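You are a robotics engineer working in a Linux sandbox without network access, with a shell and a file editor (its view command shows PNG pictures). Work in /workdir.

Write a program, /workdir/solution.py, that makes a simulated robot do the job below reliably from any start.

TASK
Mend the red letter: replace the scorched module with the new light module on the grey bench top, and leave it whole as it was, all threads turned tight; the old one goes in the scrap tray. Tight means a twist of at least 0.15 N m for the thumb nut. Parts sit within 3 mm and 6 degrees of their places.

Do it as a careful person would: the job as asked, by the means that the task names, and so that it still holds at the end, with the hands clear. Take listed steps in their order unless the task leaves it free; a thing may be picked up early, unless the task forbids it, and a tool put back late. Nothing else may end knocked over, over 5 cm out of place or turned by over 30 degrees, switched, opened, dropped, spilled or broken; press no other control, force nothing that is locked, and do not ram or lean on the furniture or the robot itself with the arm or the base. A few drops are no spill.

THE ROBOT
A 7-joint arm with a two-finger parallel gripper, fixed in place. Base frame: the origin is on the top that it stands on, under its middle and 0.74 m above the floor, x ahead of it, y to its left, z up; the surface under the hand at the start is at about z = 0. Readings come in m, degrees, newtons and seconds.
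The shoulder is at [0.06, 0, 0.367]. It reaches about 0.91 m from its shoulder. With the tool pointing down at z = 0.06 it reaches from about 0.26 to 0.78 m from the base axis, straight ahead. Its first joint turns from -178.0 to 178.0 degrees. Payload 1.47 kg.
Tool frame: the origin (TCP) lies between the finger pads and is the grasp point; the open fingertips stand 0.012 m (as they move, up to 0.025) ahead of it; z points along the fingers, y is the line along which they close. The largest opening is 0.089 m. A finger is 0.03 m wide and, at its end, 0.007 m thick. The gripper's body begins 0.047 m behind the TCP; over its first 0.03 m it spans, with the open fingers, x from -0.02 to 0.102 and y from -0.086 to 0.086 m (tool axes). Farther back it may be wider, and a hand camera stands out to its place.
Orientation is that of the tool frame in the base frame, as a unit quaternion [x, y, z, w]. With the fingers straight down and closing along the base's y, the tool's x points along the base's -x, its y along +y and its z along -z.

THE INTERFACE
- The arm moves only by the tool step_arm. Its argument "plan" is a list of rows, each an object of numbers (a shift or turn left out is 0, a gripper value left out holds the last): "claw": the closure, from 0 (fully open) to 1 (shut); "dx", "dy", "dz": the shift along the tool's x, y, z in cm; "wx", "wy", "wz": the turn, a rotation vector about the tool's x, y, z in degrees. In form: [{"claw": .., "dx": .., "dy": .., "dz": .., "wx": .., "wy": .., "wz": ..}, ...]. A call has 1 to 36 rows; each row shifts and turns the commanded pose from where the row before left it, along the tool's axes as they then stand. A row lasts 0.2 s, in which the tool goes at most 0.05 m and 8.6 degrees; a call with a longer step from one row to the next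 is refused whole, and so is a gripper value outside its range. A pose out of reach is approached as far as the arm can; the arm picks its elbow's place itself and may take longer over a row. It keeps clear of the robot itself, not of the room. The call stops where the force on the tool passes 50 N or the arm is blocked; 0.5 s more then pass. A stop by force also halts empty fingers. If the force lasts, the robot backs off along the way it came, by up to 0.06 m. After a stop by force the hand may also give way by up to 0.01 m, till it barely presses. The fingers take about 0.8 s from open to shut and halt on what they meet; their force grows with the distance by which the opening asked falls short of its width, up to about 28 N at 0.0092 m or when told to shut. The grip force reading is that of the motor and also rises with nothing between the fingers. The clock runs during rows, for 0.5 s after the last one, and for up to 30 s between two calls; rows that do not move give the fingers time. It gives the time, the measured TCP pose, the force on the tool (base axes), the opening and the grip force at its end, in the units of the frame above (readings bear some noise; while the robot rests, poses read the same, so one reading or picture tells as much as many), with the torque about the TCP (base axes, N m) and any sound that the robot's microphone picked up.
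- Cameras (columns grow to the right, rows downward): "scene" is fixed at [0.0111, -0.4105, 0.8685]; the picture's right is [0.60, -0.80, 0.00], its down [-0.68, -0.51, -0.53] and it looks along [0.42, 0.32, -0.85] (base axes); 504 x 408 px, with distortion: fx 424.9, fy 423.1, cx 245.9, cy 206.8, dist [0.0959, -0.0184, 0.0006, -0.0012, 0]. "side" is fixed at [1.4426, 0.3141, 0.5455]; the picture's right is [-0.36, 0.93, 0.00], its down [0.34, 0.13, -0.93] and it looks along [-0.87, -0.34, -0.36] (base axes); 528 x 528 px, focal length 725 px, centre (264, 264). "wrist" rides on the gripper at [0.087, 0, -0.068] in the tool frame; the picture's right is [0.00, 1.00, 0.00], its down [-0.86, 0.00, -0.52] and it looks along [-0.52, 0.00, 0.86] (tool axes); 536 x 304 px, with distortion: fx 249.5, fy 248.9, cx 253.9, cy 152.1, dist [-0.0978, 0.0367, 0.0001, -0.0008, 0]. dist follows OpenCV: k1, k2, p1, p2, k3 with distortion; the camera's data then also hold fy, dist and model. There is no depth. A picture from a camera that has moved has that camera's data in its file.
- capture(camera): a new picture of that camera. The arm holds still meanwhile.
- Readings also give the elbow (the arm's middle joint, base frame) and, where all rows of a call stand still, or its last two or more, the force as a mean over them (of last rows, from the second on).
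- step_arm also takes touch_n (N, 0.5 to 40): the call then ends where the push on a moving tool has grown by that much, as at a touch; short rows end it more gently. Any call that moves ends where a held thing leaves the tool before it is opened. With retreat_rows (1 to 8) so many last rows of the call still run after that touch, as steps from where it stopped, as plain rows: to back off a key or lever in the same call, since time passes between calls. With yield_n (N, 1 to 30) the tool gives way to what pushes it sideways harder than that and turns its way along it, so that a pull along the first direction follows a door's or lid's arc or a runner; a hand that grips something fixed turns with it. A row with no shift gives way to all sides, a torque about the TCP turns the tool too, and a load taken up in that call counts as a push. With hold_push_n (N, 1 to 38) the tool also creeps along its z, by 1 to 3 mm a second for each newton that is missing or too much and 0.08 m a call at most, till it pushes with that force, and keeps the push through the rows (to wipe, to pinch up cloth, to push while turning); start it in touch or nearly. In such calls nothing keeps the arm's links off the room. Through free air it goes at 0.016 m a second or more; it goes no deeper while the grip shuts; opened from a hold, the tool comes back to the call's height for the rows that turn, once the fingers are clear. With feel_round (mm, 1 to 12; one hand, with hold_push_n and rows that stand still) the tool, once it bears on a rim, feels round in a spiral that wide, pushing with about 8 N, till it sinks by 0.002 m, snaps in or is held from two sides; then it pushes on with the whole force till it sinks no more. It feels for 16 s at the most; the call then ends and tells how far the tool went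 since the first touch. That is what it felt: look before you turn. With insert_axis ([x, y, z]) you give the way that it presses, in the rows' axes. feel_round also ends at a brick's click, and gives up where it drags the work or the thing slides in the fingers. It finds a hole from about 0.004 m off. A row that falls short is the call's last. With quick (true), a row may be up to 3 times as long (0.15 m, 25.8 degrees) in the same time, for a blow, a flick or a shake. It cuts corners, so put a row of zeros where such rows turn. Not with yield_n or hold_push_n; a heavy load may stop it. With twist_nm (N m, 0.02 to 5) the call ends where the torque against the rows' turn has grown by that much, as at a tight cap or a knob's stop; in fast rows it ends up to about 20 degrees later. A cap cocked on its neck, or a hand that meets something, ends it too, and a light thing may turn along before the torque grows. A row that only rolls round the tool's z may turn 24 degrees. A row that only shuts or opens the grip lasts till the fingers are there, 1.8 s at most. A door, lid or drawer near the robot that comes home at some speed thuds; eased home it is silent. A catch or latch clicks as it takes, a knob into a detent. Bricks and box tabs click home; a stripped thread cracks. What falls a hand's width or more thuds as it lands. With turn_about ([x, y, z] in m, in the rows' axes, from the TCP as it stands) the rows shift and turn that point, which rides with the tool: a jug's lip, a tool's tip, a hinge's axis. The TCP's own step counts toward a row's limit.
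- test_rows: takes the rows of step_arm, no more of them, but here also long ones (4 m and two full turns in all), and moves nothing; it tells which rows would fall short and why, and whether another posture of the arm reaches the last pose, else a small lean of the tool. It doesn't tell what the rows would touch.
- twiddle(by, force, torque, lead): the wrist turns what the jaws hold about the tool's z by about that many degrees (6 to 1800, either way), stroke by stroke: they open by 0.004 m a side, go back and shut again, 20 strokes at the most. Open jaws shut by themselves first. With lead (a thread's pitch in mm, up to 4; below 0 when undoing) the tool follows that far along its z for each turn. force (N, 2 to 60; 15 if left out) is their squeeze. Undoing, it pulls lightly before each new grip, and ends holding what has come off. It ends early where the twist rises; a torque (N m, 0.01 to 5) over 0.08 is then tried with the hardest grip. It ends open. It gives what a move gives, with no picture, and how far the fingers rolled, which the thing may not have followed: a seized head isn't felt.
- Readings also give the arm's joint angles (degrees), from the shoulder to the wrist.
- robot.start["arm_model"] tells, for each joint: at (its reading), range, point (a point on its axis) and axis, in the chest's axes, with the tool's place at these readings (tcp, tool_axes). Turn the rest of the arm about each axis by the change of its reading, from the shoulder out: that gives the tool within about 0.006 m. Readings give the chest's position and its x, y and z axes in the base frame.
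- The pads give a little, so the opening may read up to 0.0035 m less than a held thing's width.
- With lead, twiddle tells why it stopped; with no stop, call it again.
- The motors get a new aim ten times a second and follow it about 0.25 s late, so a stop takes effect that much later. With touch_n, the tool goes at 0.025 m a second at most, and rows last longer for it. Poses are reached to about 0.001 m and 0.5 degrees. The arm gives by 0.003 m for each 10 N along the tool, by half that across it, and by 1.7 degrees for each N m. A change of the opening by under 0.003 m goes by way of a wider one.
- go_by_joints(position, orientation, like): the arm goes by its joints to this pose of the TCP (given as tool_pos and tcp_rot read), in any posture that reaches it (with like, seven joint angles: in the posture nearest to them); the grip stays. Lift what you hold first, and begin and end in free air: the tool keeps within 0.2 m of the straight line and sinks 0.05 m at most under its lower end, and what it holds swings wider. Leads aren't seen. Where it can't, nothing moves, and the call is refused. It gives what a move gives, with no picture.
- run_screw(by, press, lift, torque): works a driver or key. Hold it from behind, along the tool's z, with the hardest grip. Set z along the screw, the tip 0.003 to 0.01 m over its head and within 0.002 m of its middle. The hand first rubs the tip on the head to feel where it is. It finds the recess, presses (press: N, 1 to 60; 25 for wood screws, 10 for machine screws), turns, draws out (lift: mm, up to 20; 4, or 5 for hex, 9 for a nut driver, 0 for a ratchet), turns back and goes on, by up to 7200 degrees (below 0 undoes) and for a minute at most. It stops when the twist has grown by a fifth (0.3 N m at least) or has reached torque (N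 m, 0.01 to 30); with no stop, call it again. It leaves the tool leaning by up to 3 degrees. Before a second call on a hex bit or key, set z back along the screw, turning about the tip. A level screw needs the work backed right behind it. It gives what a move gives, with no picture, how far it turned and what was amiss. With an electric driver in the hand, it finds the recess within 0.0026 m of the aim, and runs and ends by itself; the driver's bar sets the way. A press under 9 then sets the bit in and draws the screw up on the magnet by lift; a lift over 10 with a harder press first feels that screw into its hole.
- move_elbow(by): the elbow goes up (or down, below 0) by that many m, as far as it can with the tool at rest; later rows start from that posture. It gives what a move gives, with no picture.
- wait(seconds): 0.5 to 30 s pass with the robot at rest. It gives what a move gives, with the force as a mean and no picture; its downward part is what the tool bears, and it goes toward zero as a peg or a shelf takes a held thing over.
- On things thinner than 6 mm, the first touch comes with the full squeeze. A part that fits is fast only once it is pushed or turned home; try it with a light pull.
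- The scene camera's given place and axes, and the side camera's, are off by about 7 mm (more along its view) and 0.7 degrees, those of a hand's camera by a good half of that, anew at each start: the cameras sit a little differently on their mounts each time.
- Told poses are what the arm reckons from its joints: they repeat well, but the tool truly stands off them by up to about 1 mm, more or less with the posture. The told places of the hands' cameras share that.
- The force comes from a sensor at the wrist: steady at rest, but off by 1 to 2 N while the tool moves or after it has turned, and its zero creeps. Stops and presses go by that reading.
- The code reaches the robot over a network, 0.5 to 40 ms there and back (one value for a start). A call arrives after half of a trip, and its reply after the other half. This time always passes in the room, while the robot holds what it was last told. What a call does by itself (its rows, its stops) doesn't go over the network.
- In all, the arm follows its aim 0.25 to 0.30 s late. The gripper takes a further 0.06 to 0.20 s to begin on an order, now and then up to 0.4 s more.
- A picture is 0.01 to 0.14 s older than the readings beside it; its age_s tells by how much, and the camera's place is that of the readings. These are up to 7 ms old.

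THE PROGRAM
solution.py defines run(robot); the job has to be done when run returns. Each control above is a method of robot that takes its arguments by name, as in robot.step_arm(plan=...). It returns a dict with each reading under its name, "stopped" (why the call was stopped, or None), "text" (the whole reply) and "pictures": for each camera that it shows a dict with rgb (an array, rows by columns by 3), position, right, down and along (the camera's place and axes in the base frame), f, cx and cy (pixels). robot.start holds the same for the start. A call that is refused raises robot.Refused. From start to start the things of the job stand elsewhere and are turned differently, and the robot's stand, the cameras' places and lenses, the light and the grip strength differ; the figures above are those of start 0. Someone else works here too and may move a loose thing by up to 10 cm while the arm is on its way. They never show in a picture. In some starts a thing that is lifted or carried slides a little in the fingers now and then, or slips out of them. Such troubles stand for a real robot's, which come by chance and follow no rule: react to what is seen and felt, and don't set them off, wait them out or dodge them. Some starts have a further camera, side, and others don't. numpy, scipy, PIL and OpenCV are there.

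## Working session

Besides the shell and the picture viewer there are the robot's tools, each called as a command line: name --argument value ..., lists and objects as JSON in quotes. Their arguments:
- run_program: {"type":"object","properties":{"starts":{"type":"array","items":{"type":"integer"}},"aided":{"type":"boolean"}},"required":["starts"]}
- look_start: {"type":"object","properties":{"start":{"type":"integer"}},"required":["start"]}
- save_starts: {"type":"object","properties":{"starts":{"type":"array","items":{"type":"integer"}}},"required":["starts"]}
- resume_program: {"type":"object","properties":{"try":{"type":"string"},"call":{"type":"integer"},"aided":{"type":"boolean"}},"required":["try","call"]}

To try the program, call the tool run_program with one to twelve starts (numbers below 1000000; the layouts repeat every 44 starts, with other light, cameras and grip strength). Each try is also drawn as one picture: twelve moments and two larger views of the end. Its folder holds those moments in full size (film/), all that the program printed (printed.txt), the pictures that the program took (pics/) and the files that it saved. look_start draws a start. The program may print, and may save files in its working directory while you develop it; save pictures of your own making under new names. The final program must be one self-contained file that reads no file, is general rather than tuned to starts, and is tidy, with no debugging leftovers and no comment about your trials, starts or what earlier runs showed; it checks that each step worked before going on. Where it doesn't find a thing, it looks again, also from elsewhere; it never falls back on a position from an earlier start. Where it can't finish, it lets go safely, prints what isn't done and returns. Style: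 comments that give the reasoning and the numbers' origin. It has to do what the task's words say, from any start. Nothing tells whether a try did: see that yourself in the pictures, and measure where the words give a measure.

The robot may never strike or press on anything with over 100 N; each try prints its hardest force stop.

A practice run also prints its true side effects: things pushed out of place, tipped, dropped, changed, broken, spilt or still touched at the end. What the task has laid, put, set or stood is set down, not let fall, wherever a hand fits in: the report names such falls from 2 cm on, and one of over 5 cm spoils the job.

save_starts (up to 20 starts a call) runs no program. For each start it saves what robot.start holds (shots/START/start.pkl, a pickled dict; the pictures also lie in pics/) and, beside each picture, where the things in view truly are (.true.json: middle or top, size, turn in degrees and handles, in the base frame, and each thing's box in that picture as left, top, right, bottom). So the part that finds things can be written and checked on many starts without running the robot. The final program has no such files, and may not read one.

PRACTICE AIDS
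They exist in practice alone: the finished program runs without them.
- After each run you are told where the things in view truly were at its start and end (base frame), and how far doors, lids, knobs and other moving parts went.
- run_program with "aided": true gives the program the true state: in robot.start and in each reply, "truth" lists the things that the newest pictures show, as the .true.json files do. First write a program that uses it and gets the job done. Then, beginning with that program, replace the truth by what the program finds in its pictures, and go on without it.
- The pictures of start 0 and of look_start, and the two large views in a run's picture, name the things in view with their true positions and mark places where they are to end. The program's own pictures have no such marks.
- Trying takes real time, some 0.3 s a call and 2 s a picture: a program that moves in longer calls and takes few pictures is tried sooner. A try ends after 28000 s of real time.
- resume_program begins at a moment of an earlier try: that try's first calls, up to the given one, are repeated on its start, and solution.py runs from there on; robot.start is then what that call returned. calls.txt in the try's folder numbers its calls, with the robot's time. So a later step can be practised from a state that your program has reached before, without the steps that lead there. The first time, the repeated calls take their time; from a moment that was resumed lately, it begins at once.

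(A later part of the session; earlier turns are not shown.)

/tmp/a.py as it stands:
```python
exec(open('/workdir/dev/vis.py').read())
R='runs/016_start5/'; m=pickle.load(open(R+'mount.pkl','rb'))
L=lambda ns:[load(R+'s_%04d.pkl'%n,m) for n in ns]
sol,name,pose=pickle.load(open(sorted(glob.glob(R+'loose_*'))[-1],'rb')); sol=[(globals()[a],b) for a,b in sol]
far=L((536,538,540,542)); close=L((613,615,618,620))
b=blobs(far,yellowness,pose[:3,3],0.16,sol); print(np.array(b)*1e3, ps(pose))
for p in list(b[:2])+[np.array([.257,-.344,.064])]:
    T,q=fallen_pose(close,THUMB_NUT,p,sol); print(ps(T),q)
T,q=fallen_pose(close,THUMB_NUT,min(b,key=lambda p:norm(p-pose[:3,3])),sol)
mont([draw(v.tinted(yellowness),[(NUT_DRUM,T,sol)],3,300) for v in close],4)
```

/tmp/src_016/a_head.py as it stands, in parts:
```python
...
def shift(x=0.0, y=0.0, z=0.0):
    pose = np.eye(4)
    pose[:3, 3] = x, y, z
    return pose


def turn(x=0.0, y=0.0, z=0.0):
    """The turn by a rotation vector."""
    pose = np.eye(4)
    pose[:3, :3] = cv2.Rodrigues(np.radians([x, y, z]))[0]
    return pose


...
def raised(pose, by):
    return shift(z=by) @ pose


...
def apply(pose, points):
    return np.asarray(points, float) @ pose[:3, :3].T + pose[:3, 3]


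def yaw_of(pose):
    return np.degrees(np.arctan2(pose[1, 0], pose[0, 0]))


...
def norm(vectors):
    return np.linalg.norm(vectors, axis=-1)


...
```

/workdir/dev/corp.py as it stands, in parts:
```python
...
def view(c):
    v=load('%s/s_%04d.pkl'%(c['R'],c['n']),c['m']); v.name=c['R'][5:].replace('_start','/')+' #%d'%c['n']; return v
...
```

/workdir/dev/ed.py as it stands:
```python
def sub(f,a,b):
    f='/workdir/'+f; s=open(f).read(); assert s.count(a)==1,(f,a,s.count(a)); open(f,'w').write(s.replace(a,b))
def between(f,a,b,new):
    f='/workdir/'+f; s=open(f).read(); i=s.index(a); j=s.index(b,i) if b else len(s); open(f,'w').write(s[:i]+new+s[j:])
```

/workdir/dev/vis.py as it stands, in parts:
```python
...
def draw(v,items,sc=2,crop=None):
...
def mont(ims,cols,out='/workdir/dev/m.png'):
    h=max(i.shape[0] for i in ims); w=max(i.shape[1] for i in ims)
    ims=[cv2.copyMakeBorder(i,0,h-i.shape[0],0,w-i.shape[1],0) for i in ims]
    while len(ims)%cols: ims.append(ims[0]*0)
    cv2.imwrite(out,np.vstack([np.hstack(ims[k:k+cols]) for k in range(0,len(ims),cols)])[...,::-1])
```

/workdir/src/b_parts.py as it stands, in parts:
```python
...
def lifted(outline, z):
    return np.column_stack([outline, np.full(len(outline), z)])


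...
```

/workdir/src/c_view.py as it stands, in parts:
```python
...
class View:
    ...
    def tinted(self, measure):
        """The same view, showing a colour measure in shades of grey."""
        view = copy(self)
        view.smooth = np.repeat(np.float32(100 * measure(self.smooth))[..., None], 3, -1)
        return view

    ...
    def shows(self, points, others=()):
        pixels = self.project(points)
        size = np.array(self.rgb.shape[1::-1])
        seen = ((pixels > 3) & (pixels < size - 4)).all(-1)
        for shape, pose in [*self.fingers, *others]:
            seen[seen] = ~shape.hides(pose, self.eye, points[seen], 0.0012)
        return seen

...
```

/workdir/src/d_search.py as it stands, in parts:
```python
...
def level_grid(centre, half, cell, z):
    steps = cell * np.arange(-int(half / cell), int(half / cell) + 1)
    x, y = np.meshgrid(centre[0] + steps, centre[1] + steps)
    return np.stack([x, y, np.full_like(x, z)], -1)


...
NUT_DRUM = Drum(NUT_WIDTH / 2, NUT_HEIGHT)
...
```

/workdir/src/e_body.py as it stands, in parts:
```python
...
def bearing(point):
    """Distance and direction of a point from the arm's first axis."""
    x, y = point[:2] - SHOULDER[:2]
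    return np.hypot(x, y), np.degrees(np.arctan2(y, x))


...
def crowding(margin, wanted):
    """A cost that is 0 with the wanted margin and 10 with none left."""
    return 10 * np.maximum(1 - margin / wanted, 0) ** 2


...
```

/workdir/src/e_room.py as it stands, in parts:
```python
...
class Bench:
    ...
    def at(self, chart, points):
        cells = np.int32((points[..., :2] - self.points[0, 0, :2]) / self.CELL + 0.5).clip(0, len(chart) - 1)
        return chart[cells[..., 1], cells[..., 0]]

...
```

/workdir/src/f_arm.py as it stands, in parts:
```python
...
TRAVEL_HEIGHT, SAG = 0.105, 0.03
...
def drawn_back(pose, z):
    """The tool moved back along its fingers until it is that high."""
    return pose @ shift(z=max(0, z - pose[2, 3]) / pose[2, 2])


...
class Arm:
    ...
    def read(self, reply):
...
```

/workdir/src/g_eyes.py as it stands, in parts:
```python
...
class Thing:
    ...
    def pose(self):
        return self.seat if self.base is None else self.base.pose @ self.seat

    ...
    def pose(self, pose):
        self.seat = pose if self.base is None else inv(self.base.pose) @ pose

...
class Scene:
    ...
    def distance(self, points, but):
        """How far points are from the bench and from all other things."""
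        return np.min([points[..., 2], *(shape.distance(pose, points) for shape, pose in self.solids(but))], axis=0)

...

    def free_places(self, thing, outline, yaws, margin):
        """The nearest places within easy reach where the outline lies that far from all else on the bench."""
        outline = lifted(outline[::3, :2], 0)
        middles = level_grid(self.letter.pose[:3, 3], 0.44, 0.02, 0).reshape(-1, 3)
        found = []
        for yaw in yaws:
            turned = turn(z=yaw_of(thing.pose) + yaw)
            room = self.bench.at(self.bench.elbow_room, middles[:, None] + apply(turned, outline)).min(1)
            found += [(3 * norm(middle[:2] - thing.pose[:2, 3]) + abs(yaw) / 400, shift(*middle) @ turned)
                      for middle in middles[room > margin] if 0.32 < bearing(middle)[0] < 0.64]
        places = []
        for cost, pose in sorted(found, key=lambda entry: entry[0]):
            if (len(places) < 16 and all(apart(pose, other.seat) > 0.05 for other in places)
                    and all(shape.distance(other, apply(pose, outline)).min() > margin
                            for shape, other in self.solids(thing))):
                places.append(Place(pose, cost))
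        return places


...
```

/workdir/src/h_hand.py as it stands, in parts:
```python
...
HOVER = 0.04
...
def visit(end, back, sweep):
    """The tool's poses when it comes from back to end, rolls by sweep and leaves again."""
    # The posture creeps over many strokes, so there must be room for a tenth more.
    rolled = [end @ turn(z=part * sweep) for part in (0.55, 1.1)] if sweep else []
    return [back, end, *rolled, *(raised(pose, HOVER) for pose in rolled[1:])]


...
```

```bash
cd /workdir && cat > /tmp/e.py <<'E'
exec(open('/workdir/dev/ed.py').read())
between('src/d_search.py','''    for view, agrees in zip(views, coloured):''','''    labels, count''','''    # A view has no say on a point that it can't see, unless the point is buried from all of them.
    framed, clear = (np.array([view.shows(points[inside], others) for view in views]) for others in ((), solids))
    inside[inside] = (coloured[:, inside] | ~np.where(clear.any(0), clear, framed)).all(0)
''')
E
python /tmp/e.py; python /tmp/a.py; OMP_NUM_THREADS=1 python dev/q6.py 1 1 -v | sed -n '/fit the new/,/put back the ref/p' | head -40;  OMP_NUM_THREADS=1 python dev/q6.py 1 28 -v | sed -n '/fit the new/,/put back the ref/p' | head -30
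```

```text
[[ 402.68 -200.45   83.53]
 [ 257.25 -348.14   60.22]] (256.7 -347.8 50.0 yaw -179.62 tilt 0.00)
(402.7 -200.4 90.5 yaw 0.00 tilt 180.00) 0.0
(258.2 -347.0 61.5 yaw -0.15 tilt 173.24) 0.4918032786885246
(252.8 -353.9 67.6 yaw 148.24 tilt 83.14) 0.2916666666666667
fit the new module
    (632.0 -114.0 105.0 yaw -54.00 tilt 180.00) [ 11.  42. -25.  99.  25.  44.  27.] 0.0
      rows n24 cost 0.2 strain 0.0
    (106.8 -235.4 150.0 yaw -99.00 tilt 180.00) [-34. -37. -59. 171. -50.  42.  54.] 0.0
      rows n2 cost 34.9 strain 32.1
      joints h0.17 cost 36.8 strain 31.7 [ -22.   11.  -75.  167. -133.  -15.   22.]
      joints h0.20 cost 36.8 strain 31.7 [ -22.   11.  -75.  167. -133.  -15.   22.]
      joints h0.22 cost 40.9 strain 35.6 [-136.   11.   75.  167.  133.  -15.  148.]
      joints h0.25 cost 49.8 strain 45.3 [-50. -22. -62. 184. -73.  20. -55.]
         cross (91.0 -156.0 49.8 yaw 16.00 tilt 180.00) [ -11.  -41. -112.  176. -108.   40.  -33.] spare/weak/self/room/elbow [ 0.    0.   95.48  5.92  0.  ] [5] [14]
         cross (91.0 -156.0 49.8 yaw 16.00 tilt 180.00) [ -11.  -41. -112.  176. -108.   40.  -33.] spare/weak/self/room/elbow [ 0.    0.   95.48  5.92  0.  ] [5] [14]
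         cross (91.0 -156.0 49.8 yaw 16.00 tilt 180.00) [ -11.  -41. -112.  176. -108.   40.  -33.] spare/weak/self/room/elbow [ 0.    0.   95.48  5.92  0.  ] [5] [14]
         cross (91.0 -156.0 105.0 yaw 16.00 tilt 180.00) [-46. -51. -75. 185. -79.  50. -55.] spare/weak/self/room/elbow [59.46  0.   95.49  0.    0.  ] [14] [14]
         cross (91.0 -156.0 29.8 yaw -164.00 tilt 180.00) [-111.   21.   11.  164. -136.    6.  200.] spare/weak/self/room/elbow [124.81   0.    76.18   0.     0.  ] [6] [5]
         cross (91.0 -156.0 29.8 yaw -164.00 tilt 180.00) [-111.   21.   11.  164. -136.    6.  200.] spare/weak/self/room/elbow [124.81   0.    76.18   0.     0.  ] [6] [5]
         cross (91.0 -156.0 29.8 yaw -164.00 tilt 180.00) [-111.   21.   11.  164. -136.    6.  200.] spare/weak/self/room/elbow [124.81   0.    76.18   0.     0.  ] [6] [5]
         cross (91.0 -156.0 29.8 yaw -164.00 tilt 180.00) [-111.   21.   11.  164. -136.    6.  200.] spare/weak/self/room/elbow [124.82   0.    76.18   0.     0.  ] [6] [5]
         leave (106.8 -235.4 225.6 yaw -99.00 tilt 180.00) [-37. -54. -45. 167. -40.  64.  52.] spare/weak/self/room/elbow [ 0.    0.   18.96  0.95  0.  ] [14] [14]
      rows n144 cost 2.8 strain 0.6
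      joints h0.17 cost 5.6 strain 2.1 [-139.  -14.   42.  130.   12.  100.    1.]
    (83.1 -187.7 58.4 yaw -104.00 tilt 140.00) [  25.  -39. -127.  148.  -32.   55.   37.] 0.0
    (89.3 -162.7 27.8 yaw -104.00 tilt 140.00) [  29.  -43. -134.  151.  -38.   49.   41.] 1.5
    (83.1 -187.7 58.4 yaw -104.00 tilt 140.00) [  25.  -39. -127.  148.  -32.   55.   37.] 0.3
    (73.6 -225.6 105.0 yaw -104.00 tilt 140.00) [  21.  -35. -118.  143.  -24.   65.   32.] 0.0
      rows n70 cost 6.3 strain 4.7
      joints h0.17 cost 8.6 strain 6.4 [-94.  15. -25. 118.  33.  82.  29.]
    (-59.2 -290.0 67.8 yaw 46.00 tilt 140.00) [   3.  -29. -119.  166. -144.   52.  -31.] 3.8
    (-59.2 -290.0 32.9 yaw 46.00 tilt 140.00) [  10.  -40. -130.  164. -150.   61.  -31.] 3.0
    (-59.2 -290.0 28.9 yaw 46.00 tilt 140.00) [  11.  -41. -132.  163. -151.   61.  -31.] 4.3
    (-41.3 -271.5 59.6 yaw 46.00 tilt 140.00) [   5.  -31. -120.  170. -145.   58.  -28.] 1.2
    (-14.8 -244.1 105.0 yaw 46.00 tilt 140.00) [ -33.  -21.  -73.  179. -131.   47.  -29.] 11.5
      rows n2 cost 6.3 strain 5.7
      joints h0.17 cost 12.9 strain 11.5 [-113.  -11.    0.  159.    0.   32.   81.]
    (-64.0 -295.0 69.8 yaw -14.00 tilt 180.00) [  -8.  -33. -118.  152.  -71.   30.  -48.] 0.4
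    (-64.0 -295.0 29.8 yaw -14.00 tilt 180.00) [   1.  -40. -130.  148.  -84.   30.  -39.] 6.7
    (-64.0 -295.0 69.8 yaw -14.00 tilt 180.00) [  -7.  -32. -119.  152.  -71.   30.  -49.] 5.0
    (-64.0 -295.0 105.0 yaw -14.00 tilt 180.00) [ -20.  -27. -104.  155.  -58.   32.  -57.] 0.0
      rows n2 cost 0.2 strain 0.0
    (404.0 -97.0 67.8 yaw -90.00 tilt 180.00) [ 13.  19. -23. 150.  29.  15.  52.] 0.0
    (404.0 -97.0 49.8 yaw -90.00 tilt 180.00) [  9.  22. -18. 149.  34.  12.  49.] 0.0
fit the new module
    (506.0 -135.0 105.0 yaw 50.00 tilt 180.00) [ 106.  -41. -123.  126.  -53.   43.  -30.] 0.0
      rows n24 cost 0.7 strain 0.0
    (-1.5 -283.4 150.0 yaw 95.00 tilt 180.00) [ -30.  -55.  -82.  159.  -69.   61. -149.] 0.0
      rows n2 cost 37.2 strain 30.8
      joints h0.17 cost 13.9 strain 10.0 [  -1.   55. -119.  135.   46.   83.  -57.]
      joints h0.20 cost 14.2 strain 10.0 [  14.   65. -137.  147.   38.   91.  -59.]
      joints h0.22 cost 14.0 strain 10.0 [  10.   61. -136.  139.   38.   92.  -58.]
      joints h0.25 cost 13.8 strain 10.0 [   6.   57. -134.  132.   37.   94.  -56.]
         cross (14.0 -212.0 29.8 yaw -85.00 tilt 180.00) [  97.  -22. -211.  171.  -47.  -15.   19.] spare/weak/self/room/elbow [207.88   0.     1.11   9.95   0.  ] [13] [12]
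         cross (14.0 -212.0 29.8 yaw -85.00 tilt 180.00) [  97.  -22. -211.  171.  -47.  -15.   19.] spare/weak/self/room/elbow [207.88   0.     1.11   9.95   0.  ] [13] [12]
         cross (14.0 -212.0 29.8 yaw -85.00 tilt 180.00) [  97.  -22. -211.  171.  -47.  -15.   19.] spare/weak/self/room/elbow [207.88   0.     1.11   9.95   0.  ] [13] [12]
         cross (14.0 -212.0 29.8 yaw -85.00 tilt 180.00) [  90.  -20. -201.  173.  -30.  -14.    5.] spare/weak/self/room/elbow [126.41   0.     1.11   9.95   0.  ] [13] [12]
         cross (14.0 -212.0 105.0 yaw 95.00 tilt 180.00) [ -42.  -54.  -88.  172.  -82.   55. -147.] spare/weak/self/room/elbow [ 0.    0.   53.17  0.    0.  ] [14] [13]
         cross (14.0 -212.0 105.0 yaw 95.00 tilt 180.00) [ -42.  -54.  -88.  172.  -82.   55. -147.] spare/weak/self/room/elbow [ 0.    0.   53.17  0.    0.  ] [14] [13]
         cross (14.0 -212.0 105.0 yaw 95.00 tilt 180.00) [ -42.  -54.  -88.  172.  -82.   55. -147.] spare/weak/self/room/elbow [ 0.    0.   53.17  0.    0.  ] [14] [13]
         cross (14.0 -212.0 105.0 yaw 95.00 tilt 180.00) [ -42.  -54.  -87.  172.  -82.   54. -147.] spare/weak/self/room/elbow [ 0.    0.   54.74  0.    0.  ] [14] [13]
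         cross (14.0 -212.0 29.8 yaw 95.00 tilt 180.00) [-109.   19.   11.  174.   15.  -13.  152.] spare/weak/self/room/elbow [ 0.   0.  34.6  0.   0. ] [12] [13]
         cross (14.0 -212.0 29.8 yaw 95.00 tilt 180.00) [-109.   19.   11.  174.   15.  -13.  152.] spare/weak/self/room/elbow [ 0.   0.  34.6  0.   0. ] [12] [13]
         cross (14.0 -212.0 29.8 yaw 95.00 tilt 180.00) [-109.   19.   11.  174.   15.  -13.  152.] spare/weak/self/room/elbow [ 0.   0.  34.6  0.   0. ] [12] [13]
         cross (14.0 -212.0 29.8 yaw 95.00 tilt 180.00) [-111.   19.   15.  174.   21.  -14.  147.] spare/weak/self/room/elbow [ 0.   0.  34.6  0.   0. ] [12] [13]
         leave (-1.5 -283.4 282.2 yaw 95.00 tilt 180.00) [ -36.  -62.  -55.  151.  -47.   81. -155.] spare/weak/self/room/elbow [0.   0.   8.86 0.   0.01] [14] [14]
      rows n144 cost 2.6 strain 1.0
      joints h0.17 cost 3.3 strain 0.1 [   0.   60. -129.  143.   37.  101.  -22.]
    (7.6 -219.6 66.6 yaw 50.00 tilt 164.00) [ -21.  -49. -107.  159.  -67.   51. -113.] 0.0
    (14.7 -211.2 28.2 yaw 50.00 tilt 164.00) [ -13.  -52. -120.  157.  -78.   47. -107.] 1.0
    (7.6 -219.6 66.6 yaw 50.00 tilt 164.00) [ -21.  -49. -107.  159.  -67.   51. -113.] 0.1
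    (0.5 -228.1 105.0 yaw 50.00 tilt 164.00) [ -28.  -48.  -95.  159.  -58.   56. -118.] 0.0
      rows n72 cost 0.9 strain 0.3
    (-143.6 -254.1 68.2 yaw 65.00 tilt 164.00) [ -21.  -54. -111.  139.  -65.   64. -145.] 0.0
```

```bash
cd /workdir && cat >> /tmp/a.py <<'E'
mont([draw(v,[(NUT_DRUM,T,sol)],4,400) for v in close]+[draw(v,[(NUT_DRUM,pose,sol)],4,400) for v in close]+[draw((setattr(w,'rgb',w.smooth*2),w)[1],[(NUT_DRUM,pose,sol)],4,400) for w in [v.tinted(yellowness) for v in close]],4)
E
python /tmp/a.py
```

```text
[[ 402.68 -200.45   83.53]
 [ 257.25 -348.14   60.22]] (256.7 -347.8 50.0 yaw -179.62 tilt 0.00)
(402.7 -200.4 90.5 yaw 0.00 tilt 180.00) 0.0
(258.2 -347.0 61.5 yaw -0.15 tilt 173.24) 0.4918032786885246
(252.8 -353.9 67.6 yaw 148.24 tilt 83.14) 0.2916666666666667
```

View /workdir/dev/m.png

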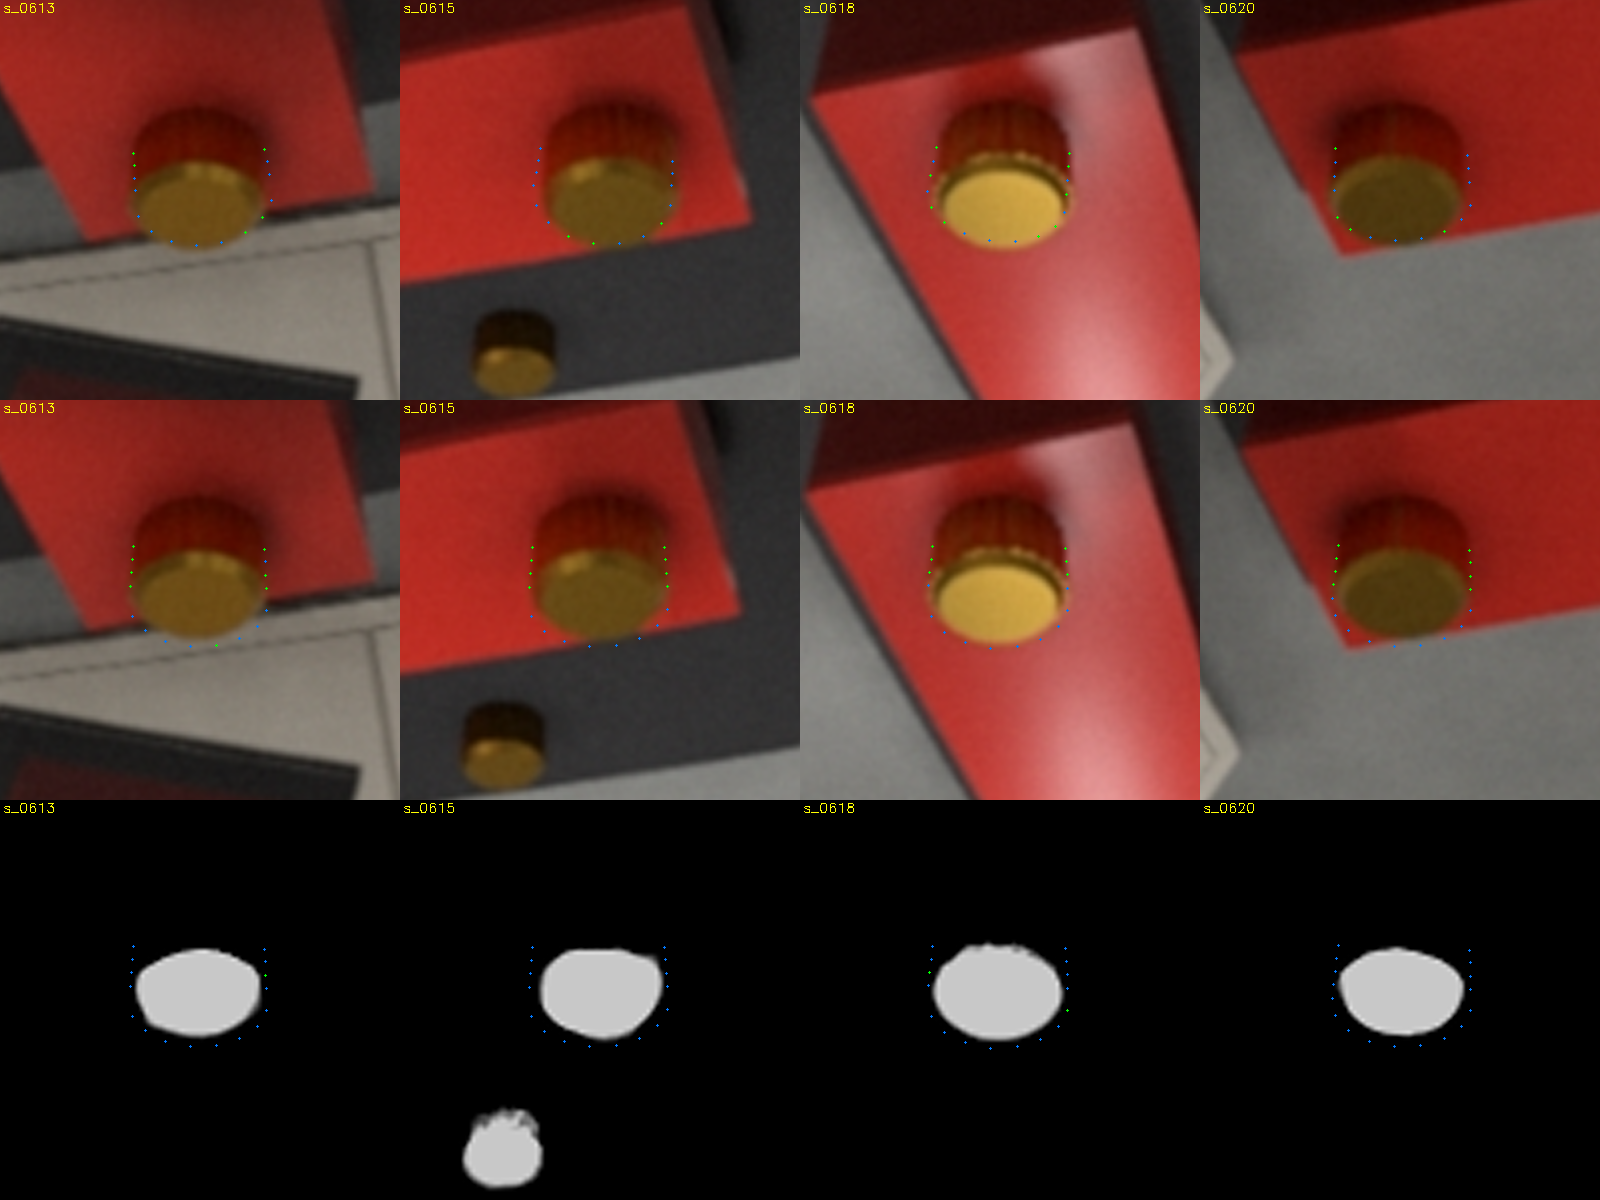

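```bash
cd /workdir && cat > /tmp/e.py <<'E'
exec(open('/workdir/dev/ed.py').read())
between('src/g_eyes.py','''    def free_places(self''','''        places = []
''','''    def free_places(self, thing, outline, yaws, margin):
        """Places within easy reach where the outline lies that far from all else on the bench.

        Those near the letter and away from the walls come first.
        """
        outline, letter = lifted(outline[::3, :2], 0), self.letter.pose[:3, 3]
        middles = level_grid(letter, 0.44, 0.02, 0).reshape(-1, 3)
        costs = 3 * norm(middles - letter) + crowding(self.walls.distance(middles), 0.3)
        found = []
        for yaw in yaws:
            turned = turn(z=yaw_of(thing.pose) + yaw)
            free = self.bench.at(self.bench.elbow_room, middles[:, None] + apply(turned, outline)).min(1) > margin
            found += [(cost + abs(yaw) / 400, shift(*middle) @ turned)
                      for middle, cost in zip(middles[free], costs[free]) if 0.32 < bearing(middle)[0] < 0.64]
''')
sub('src/h_hand.py','''    return [back, end, *rolled, *(raised(pose, HOVER) for pose in rolled[1:])]
''','''    return [back, end, *rolled, drawn_back([end, *rolled][-1], TRAVEL_HEIGHT)]
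''')
E
python /tmp/e.py; (OMP_NUM_THREADS=1 python dev/q6.py 1 28 31 0 1 7 > /tmp/d1.txt 2>&1 & OMP_NUM_THREADS=1 python dev/q6.py 2 11 19 38 43 2 > /tmp/d2.txt 2>&1; wait; cat /tmp/d1.txt /tmp/d2.txt); ls -d runs/* | tr '\n' ' '; ls -t dev | head -40 | tr '\n' ' '; grep -l "fallen thumb" runs/*/log.txt; dev/build.sh; du -sh runs; df -h . | tail -1
```

```text
28 0JJ   1JJJ  4JJJc4.0 0JJJJJJJ 0     0     1c1.0 0     0     0     4     0     sim 626 cpu 32s
31 0JJ   1     2JJJJc4.0 0JJJJ 0JJ   0     0c0.7 0     0     0     0JJJ  0     sim 626 cpu 29s
 0 0     0     3JJJJJ 0JJJJ 0     0     0c2.0 0     0     0     0JJJJ 0     sim 559 cpu 29s
 1 0     0     0JJJ  0JJJJ 0     0     1JJc2.0 0     0     0     4     0     sim 573 cpu 29s
 7 0     0     0     0     0     0     2c0.7 0     0     0     0     0     sim 558 cpu 23s
11 0     0     0JJJJ 0JJJJ 0     0     0Jc0.7 0     0     0     1JJJ  0     sim 562 cpu 27s
19 0     0     0JJJ  0JJJJ 0     0     0c1.0 0JJ   0     0     0JJ   0     sim 554 cpu 27s
38 0     0     1JJJJc4.0 0JJJJJ 0     1     0c1.7 0     0     0     0JJJJ 0     sim 629 cpu 28s
43 0     0     0JJJJc4.0 0JJJJJ 0     0     0c1.0 0     0     0     1     0     sim 622 cpu 27s
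 2 0JJ   0     2JJJJc4.0 0JJJJ 0     0J    0JJJ  0     1     0     0     0     sim 616 cpu 24s
runs/004_start0 runs/005_start18 runs/006_start18 runs/007_start18 runs/008_start14 runs/008_start18 runs/009_start14 runs/009_start18 runs/010_start18 runs/011_start14 runs/011_start18 runs/011_start42 runs/012_start18 runs/013_start14 runs/013_start15 runs/013_start18 runs/013_start34 runs/013_start42 runs/013_start8 runs/014_start15 runs/014_start42 runs/014_start44 runs/014_start45 runs/014_start46 runs/014_start51 runs/014_start66 runs/014_start67 runs/014_start72 runs/014_start75 runs/014_start8 runs/014_start87 runs/015_start10 runs/015_start14 runs/015_start18 runs/015_start26 runs/015_start30 runs/015_start41 runs/015_start58 runs/015_start62 runs/016_start15 runs/016_start42 runs/016_start44 runs/016_start45 runs/016_start46 runs/016_start5 runs/016_start51 runs/016_start67 runs/016_start72 runs/016_start75 runs/016_start8 runs/016_start87 runs/017_start67 runs/018_start72 m.png q6.py main.py c1.py corp.py bm.py mv.py z3.py z2.py ins.sh wrap.py z1.py y8.py y7.py y6.py fit-1.pkl fit1.pkl y4.py edges.pkl y3.py y5.py y2.py y1.py x1.py list3.py lq.sh ed.py q8.py lg.sh q7.py build.sh q5.py q4.py t8.py q3.py q2.py t7.py t6.py q1.py m2.png runs/016_start5/log.txt
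2057 solution.py
1.6G	runs
/dev/vda        252G  3.1G   79G   4% /
```

run_program --starts '[45,51,67,72,5,15,44,91,100,105,113,124]' --aided true

```text
start 45: the program ran to its end; ended at 815 s after 407 calls; force stops 0; side effects: none; picture: runs/019_start45/film.png
truly, at the start (base frame, m): light module middle [0.091, -0.156, 0.008], turned 16.0 degrees; letter shell middle [0.356, -0.115, 0.03], turned 180.0 degrees; thumb nut middle [0.404, -0.197, 0.057], turned 180.0 degrees; thumb nut middle [0.302, -0.041, 0.057], turned 180.0 degrees; scrap tray top [0.632, -0.114, 0.004], turned -174.0 degrees; letter plaque middle [0.357, -0.115, 0.03], turned 180.0 degrees; scrap tray middle [0.632, -0.114, 0.013], turned -174.0 degrees
truly, at the end (base frame, m): light module middle [0.406, -0.153, 0.021], turned -90.0 degrees; light module middle [0.347, -0.041, 0.021], turned 180.0 degrees; reflector plate middle [0.359, -0.115, 0.026], turned -180.0 degrees; letter shell middle [0.359, -0.115, 0.03], turned -180.0 degrees; thumb nut middle [0.407, -0.197, 0.057], turned 50.0 degrees; thumb nut middle [0.304, -0.041, 0.057], turned 17.0 degrees; scorched module middle [0.632, -0.113, 0.012], turned -52.0 degrees; scrap tray top [0.632, -0.114, 0.004], turned -174.0 degrees; letter plaque middle [0.36, -0.115, 0.03], turned -180.0 degrees; leaflet middle [0.437, -0.374, 0.133], turned -176.0 degrees; scrap tray middle [0.632, -0.114, 0.013], turned -174.0 degrees
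The letter is mended.

start 51: the program ran to its end; ended at 749 s after 379 calls; force stops 0; side effects: none; picture: runs/019_start51/film.png
truly, at the start (base frame, m): light module middle [0.21, 0.091, 0.008], turned -32.0 degrees; letter shell middle [0.315, 0.356, 0.03], turned -90.0 degrees; thumb nut middle [0.397, 0.404, 0.057], turned -90.0 degrees; thumb nut middle [0.241, 0.302, 0.057], turned -90.0 degrees; scrap tray top [0.137, 0.648, 0.004], turned -60.0 degrees; letter plaque middle [0.315, 0.358, 0.03], turned -90.0 degrees; scrap tray middle [0.137, 0.648, 0.013], turned -60.0 degrees; leaflet middle [0.585, 0.283, 0.133], turned -92.0 degrees
truly, at the end (base frame, m): light module middle [0.297, 0.402, 0.021], turned 1.0 degrees; letter shell middle [0.316, 0.355, 0.03], turned -90.0 degrees; thumb nut middle [0.397, 0.403, 0.057], turned 168.0 degrees; thumb nut middle [0.242, 0.3, 0.057], turned 177.0 degrees; scorched module middle [0.137, 0.649, 0.012], turned -60.0 degrees; scrap tray top [0.137, 0.648, 0.004], turned -60.0 degrees; letter plaque middle [0.316, 0.356, 0.03], turned -90.0 degrees; leaflet middle [0.585, 0.283, 0.133], turned -92.0 degrees; scrap tray middle [0.137, 0.648, 0.013], turned -60.0 degrees
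The letter is mended.

start 67: the program ran to its end; ended at 897 s after 471 calls; force stops 0; side effects: none; picture: runs/019_start67/film.png
truly, at the start (base frame, m): light module middle [-0.024, -0.25, 0.008], turned 39.0 degrees; letter shell middle [0.156, -0.265, 0.03], turned -180.0 degrees; thumb nut middle [0.204, -0.347, 0.057], turned 180.0 degrees; thumb nut middle [0.102, -0.191, 0.057], turned 180.0 degrees; scrap tray top [0.368, -0.189, 0.004], turned 142.0 degrees; leaflet middle [0.18, -0.536, 0.133], turned 179.0 degrees; letter plaque middle [0.158, -0.265, 0.03], turned -180.0 degrees
truly, at the end (base frame, m): light module middle [0.206, -0.25, 0.021], turned 90.0 degrees; letter shell middle [0.157, -0.268, 0.03], turned 179.0 degrees; thumb nut middle [0.204, -0.35, 0.057], turned -162.0 degrees; thumb nut middle [0.104, -0.193, 0.057], turned 79.0 degrees; scorched module middle [0.369, -0.19, 0.012], turned 142.0 degrees; scrap tray top [0.368, -0.189, 0.004], turned 142.0 degrees; letter plaque middle [0.159, -0.268, 0.03], turned 179.0 degrees; leaflet middle [0.18, -0.536, 0.133], turned 179.0 degrees; scrap tray middle [0.368, -0.189, 0.013], turned 142.0 degrees
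The letter is mended.

start 72: the program ran to its end; ended at 930 s after 496 calls; force stops 0; side effects: none; picture: runs/019_start72/film.png
truly, at the start (base frame, m): light module middle [0.014, -0.212, 0.008], turned -85.0 degrees; letter shell middle [0.256, -0.115, 0.03], turned 180.0 degrees; thumb nut middle [0.304, -0.197, 0.057], turned 180.0 degrees; thumb nut middle [0.202, -0.041, 0.057], turned 180.0 degrees; scrap tray top [0.629, -0.023, 0.004], turned 171.0 degrees; leaflet middle [0.226, -0.361, 0.133], turned 178.0 degrees; letter plaque middle [0.257, -0.115, 0.03], turned 180.0 degrees
truly, at the end (base frame, m): light module middle [0.3, -0.098, 0.021], turned -90.0 degrees; letter shell middle [0.252, -0.116, 0.03], turned 179.0 degrees; thumb nut middle [0.299, -0.198, 0.057], turned 108.0 degrees; thumb nut middle [0.595, -0.241, 0.007], turned -22.0 degrees; scorched module middle [0.629, -0.022, 0.012], turned -129.0 degrees; scrap tray top [0.629, -0.023, 0.004], turned 171.0 degrees; scrap tray middle [0.629, -0.023, 0.013], turned 171.0 degrees; letter plaque middle [0.253, -0.116, 0.03], turned 179.0 degrees; leaflet middle [0.226, -0.361, 0.133], turned 178.0 degrees
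Stopped, because the arm has no room for the move. Not done: screw the second thumb nut tight; check the finished letter.

start 5: the program ran to its end; ended at 912 s after 479 calls; force stops 0; side effects: none; picture: runs/019_start5/film.png
truly, at the start (base frame, m): light module middle [-0.008, -0.287, 0.008], turned 179.0 degrees; letter shell middle [0.206, -0.265, 0.03], turned 180.0 degrees; thumb nut middle [0.254, -0.347, 0.057], turned 180.0 degrees; thumb nut middle [0.152, -0.191, 0.057], turned 180.0 degrees; scrap tray top [0.491, -0.133, 0.004], turned 147.0 degrees; letter plaque middle [0.207, -0.265, 0.03], turned 180.0 degrees; leaflet middle [0.172, -0.527, 0.133], turned 178.0 degrees; scrap tray middle [0.491, -0.133, 0.013], turned 147.0 degrees
truly, at the end (base frame, m): light module middle [0.255, -0.249, 0.021], turned -89.0 degrees; letter shell middle [0.207, -0.268, 0.03], turned -179.0 degrees; thumb nut middle [0.256, -0.349, 0.057], turned 83.0 degrees; thumb nut middle [0.152, -0.194, 0.057], turned 51.0 degrees; scorched module middle [0.492, -0.133, 0.012], turned -123.0 degrees; scrap tray top [0.491, -0.133, 0.004], turned 147.0 degrees; letter plaque middle [0.209, -0.268, 0.03], turned -179.0 degrees; leaflet middle [0.172, -0.527, 0.133], turned 178.0 degrees; scrap tray middle [0.491, -0.133, 0.013], turned 147.0 degrees
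The letter is mended.

start 15: the program ran to its end; ended at 775 s after 391 calls; force stops 1, the hardest at 50 N; side effects: none; picture: runs/019_start15/film.png
truly, at the start (base frame, m): light module middle [0.346, -0.13, 0.008], turned -143.0 degrees; letter shell middle [0.474, 0.029, 0.03], turned -135.0 degrees; thumb nut middle [0.566, 0.005, 0.057], turned -135.0 degrees; thumb nut middle [0.384, 0.043, 0.057], turned -135.0 degrees; scrap tray top [0.623, 0.333, 0.004], turned -111.0 degrees; leaflet middle [0.626, -0.188, 0.133], turned -136.0 degrees; letter plaque middle [0.476, 0.03, 0.03], turned -135.0 degrees
truly, at the end (base frame, m): light module middle [0.498, 0.074, 0.021], turned -45.0 degrees; letter shell middle [0.477, 0.029, 0.03], turned -135.0 degrees; thumb nut middle [0.568, 0.003, 0.057], turned 125.0 degrees; thumb nut middle [0.386, 0.042, 0.057], turned 119.0 degrees; scorched module middle [0.625, 0.335, 0.012], turned -126.0 degrees; scrap tray top [0.623, 0.333, 0.004], turned -111.0 degrees; letter plaque middle [0.478, 0.029, 0.03], turned -135.0 degrees; leaflet middle [0.626, -0.188, 0.133], turned -136.0 degrees; scrap tray middle [0.623, 0.333, 0.013], turned -111.0 degrees
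The letter is mended.

start 44: the program ran to its end; ended at 957 s after 489 calls; force stops 0; side effects: none; picture: runs/019_start44/film.png
truly, at the start (base frame, m): light module middle [0.039, -0.155, 0.008], turned 50.0 degrees; letter shell middle [0.306, -0.165, 0.03], turned 180.0 degrees; thumb nut middle [0.354, -0.247, 0.057], turned 180.0 degrees; thumb nut middle [0.252, -0.091, 0.057], turned 180.0 degrees; scrap tray top [0.66, -0.089, 0.004], turned -144.0 degrees; leaflet middle [0.363, -0.426, 0.133], turned 180.0 degrees; letter plaque middle [0.307, -0.165, 0.03], turned 180.0 degrees; scrap tray middle [0.66, -0.089, 0.013], turned -144.0 degrees
truly, at the end (base frame, m): reflector plate middle [0.306, -0.169, 0.026], turned -180.0 degrees; letter shell middle [0.306, -0.169, 0.03], turned -180.0 degrees; thumb nut middle [0.354, -0.25, 0.057], turned 58.0 degrees; thumb nut middle [0.251, -0.095, 0.057], turned -97.0 degrees; scorched module middle [0.661, -0.089, 0.012], turned -84.0 degrees; scrap tray top [0.66, -0.089, 0.004], turned -144.0 degrees; letter plaque middle [0.307, -0.168, 0.03], turned -180.0 degrees; leaflet middle [0.363, -0.426, 0.133], turned 180.0 degrees; scrap tray middle [0.66, -0.089, 0.013], turned -144.0 degrees
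The letter is mended.

start 91: the program ran to its end; ended at 665 s after 350 calls; force stops 0; side effects: none; picture: runs/019_start91/film.png
truly, at the start (base frame, m): light module middle [0.011, -0.341, 0.008], turned -80.0 degrees; letter shell middle [0.256, -0.265, 0.03], turned 180.0 degrees; thumb nut middle [0.304, -0.347, 0.057], turned 180.0 degrees; thumb nut middle [0.202, -0.191, 0.057], turned 180.0 degrees; scrap tray top [0.548, -0.281, 0.004], turned 145.0 degrees; leaflet middle [0.369, -0.523, 0.133], turned 177.0 degrees; letter plaque middle [0.257, -0.265, 0.03], turned 180.0 degrees; scrap tray middle [0.548, -0.281, 0.013], turned 145.0 degrees
truly, at the end (base frame, m): light module middle [0.303, -0.244, 0.021], turned -90.0 degrees; letter shell middle [0.255, -0.263, 0.03], turned -180.0 degrees; thumb nut middle [0.303, -0.344, 0.057], turned -17.0 degrees; thumb nut middle [0.221, -0.401, 0.007], turned 43.0 degrees; scorched module middle [0.548, -0.285, 0.012], turned -125.0 degrees; scrap tray top [0.548, -0.281, 0.004], turned 145.0 degrees; letter plaque middle [0.256, -0.262, 0.03], turned -180.0 degrees; leaflet middle [0.369, -0.523, 0.133], turned 177.0 degrees; scrap tray middle [0.548, -0.281, 0.013], turned 145.0 degrees
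Stopped, because the arm has no room for the move. Not done: screw the second thumb nut tight; check the finished letter.

start 100: the program ran to its end; ended at 769 s after 383 calls; force stops 0; side effects: none; picture: runs/019_start100/film.png
truly, at the start (base frame, m): light module middle [-0.006, -0.225, 0.008], turned 122.0 degrees; letter shell middle [0.256, -0.265, 0.03], turned 180.0 degrees; thumb nut middle [0.304, -0.347, 0.057], turned 180.0 degrees; thumb nut middle [0.202, -0.191, 0.057], turned 180.0 degrees; scrap tray top [0.631, -0.264, 0.004], turned -169.0 degrees
truly, at the end (base frame, m): light module middle [0.302, -0.247, 0.021], turned 91.0 degrees; letter shell middle [0.254, -0.266, 0.03], turned -180.0 degrees; thumb nut middle [0.303, -0.347, 0.057], turned 78.0 degrees; thumb nut middle [0.2, -0.192, 0.057], turned -17.0 degrees; scorched module middle [0.63, -0.264, 0.012], turned -168.0 degrees; scrap tray top [0.631, -0.264, 0.004], turned -169.0 degrees; letter plaque middle [0.256, -0.265, 0.03], turned -180.0 degrees; leaflet middle [0.279, -0.516, 0.133], turned -176.0 degrees; scrap tray middle [0.631, -0.264, 0.013], turned -169.0 degrees
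The letter is mended.

start 105: the program ran to its end; ended at 912 s after 494 calls; force stops 0; side effects: none; picture: runs/019_start105/film.png
truly, at the start (base frame, m): light module middle [0.054, -0.282, 0.008], turned -138.0 degrees; letter shell middle [0.206, -0.265, 0.03], turned 180.0 degrees; thumb nut middle [0.254, -0.347, 0.057], turned 180.0 degrees; thumb nut middle [0.152, -0.191, 0.057], turned 180.0 degrees; scrap tray top [0.488, -0.339, 0.004], turned 167.0 degrees; letter plaque middle [0.207, -0.265, 0.03], turned 180.0 degrees; leaflet middle [0.111, -0.524, 0.133], turned 175.0 degrees; scrap tray middle [0.488, -0.339, 0.013], turned 167.0 degrees
truly, at the end (base frame, m): light module middle [0.254, -0.247, 0.021], turned -89.0 degrees; letter shell middle [0.206, -0.265, 0.03], turned -179.0 degrees; thumb nut middle [0.254, -0.346, 0.057], turned 82.0 degrees; thumb nut middle [0.15, -0.415, 0.007], turned -8.0 degrees; scorched module middle [0.488, -0.338, 0.012], turned -132.0 degrees; scrap tray top [0.488, -0.339, 0.004], turned 167.0 degrees; leaflet middle [0.111, -0.524, 0.133], turned 175.0 degrees; letter plaque middle [0.207, -0.265, 0.03], turned -179.0 degrees; scrap tray middle [0.488, -0.339, 0.013], turned 167.0 degrees
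Stopped, because the arm has no room for the move. Not done: screw the second thumb nut tight; check the finished letter.

start 113: the program ran to its end; ended at 762 s after 407 calls; force stops 0; side effects: none; picture: runs/019_start113/film.png
truly, at the start (base frame, m): light module middle [0.045, -0.212, 0.008], turned -71.0 degrees; letter shell middle [0.206, -0.265, 0.03], turned 180.0 degrees; thumb nut middle [0.254, -0.347, 0.057], turned 180.0 degrees; thumb nut middle [0.152, -0.191, 0.057], turned 180.0 degrees; scrap tray top [0.43, -0.32, 0.004], turned 163.0 degrees; leaflet middle [0.19, -0.527, 0.133], turned -177.0 degrees; letter plaque middle [0.207, -0.265, 0.03], turned 180.0 degrees; scrap tray middle [0.43, -0.32, 0.013], turned 163.0 degrees
truly, at the end (base frame, m): light module middle [0.252, -0.246, 0.021], turned -89.0 degrees; letter shell middle [0.203, -0.263, 0.03], turned -180.0 degrees; thumb nut middle [0.252, -0.345, 0.057], turned 80.0 degrees; thumb nut middle [0.22, -0.416, 0.007], turned 159.0 degrees; scorched module middle [0.428, -0.321, 0.012], turned -166.0 degrees; scrap tray top [0.43, -0.32, 0.004], turned 163.0 degrees; leaflet middle [0.191, -0.528, 0.133], turned -177.0 degrees; letter plaque middle [0.205, -0.264, 0.03], turned -180.0 degrees; scrap tray middle [0.43, -0.32, 0.013], turned 163.0 degrees
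Stopped, because the arm has no room for the move. Not done: screw the second thumb nut tight; check the finished letter.

start 124: the program ran to its end; ended at 673 s after 346 calls; force stops 0; side effects: none; picture: runs/019_start124/film.png
truly, at the start (base frame, m): light module middle [0.282, -0.011, 0.008], turned -147.0 degrees; letter shell middle [0.474, 0.029, 0.03], turned -135.0 degrees; thumb nut middle [0.566, 0.005, 0.057], turned -135.0 degrees; thumb nut middle [0.384, 0.043, 0.057], turned -135.0 degrees; scrap tray top [0.645, 0.157, 0.004], turned -110.0 degrees; scrap tray middle [0.645, 0.157, 0.013], turned -110.0 degrees; letter plaque middle [0.476, 0.03, 0.03], turned -135.0 degrees
truly, at the end (base frame, m): light module middle [0.282, -0.011, 0.008], turned -147.0 degrees; letter shell middle [0.474, 0.03, 0.03], turned -135.0 degrees; thumb nut middle [0.551, 0.02, 0.062], turned -91.0 degrees; thumb nut middle [0.384, 0.043, 0.057], turned -135.0 degrees; scrap tray top [0.645, 0.157, 0.004], turned -110.0 degrees; leaflet middle [0.705, -0.105, 0.133], turned -137.0 degrees; letter plaque middle [0.475, 0.031, 0.03], turned -135.0 degrees; scrap tray middle [0.645, 0.157, 0.013], turned -110.0 degrees
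Stopped, because the thumb nut is no longer found. Not done: take off the first thumb nut; take off the second thumb nut; take off the shell; take off the reflector plate; put the scorched module in the scrap tray; fit the new module; put back the reflector plate; put back the shell; screw the first thumb nut tight; screw the second thumb nut tight; check the finished letter.
```

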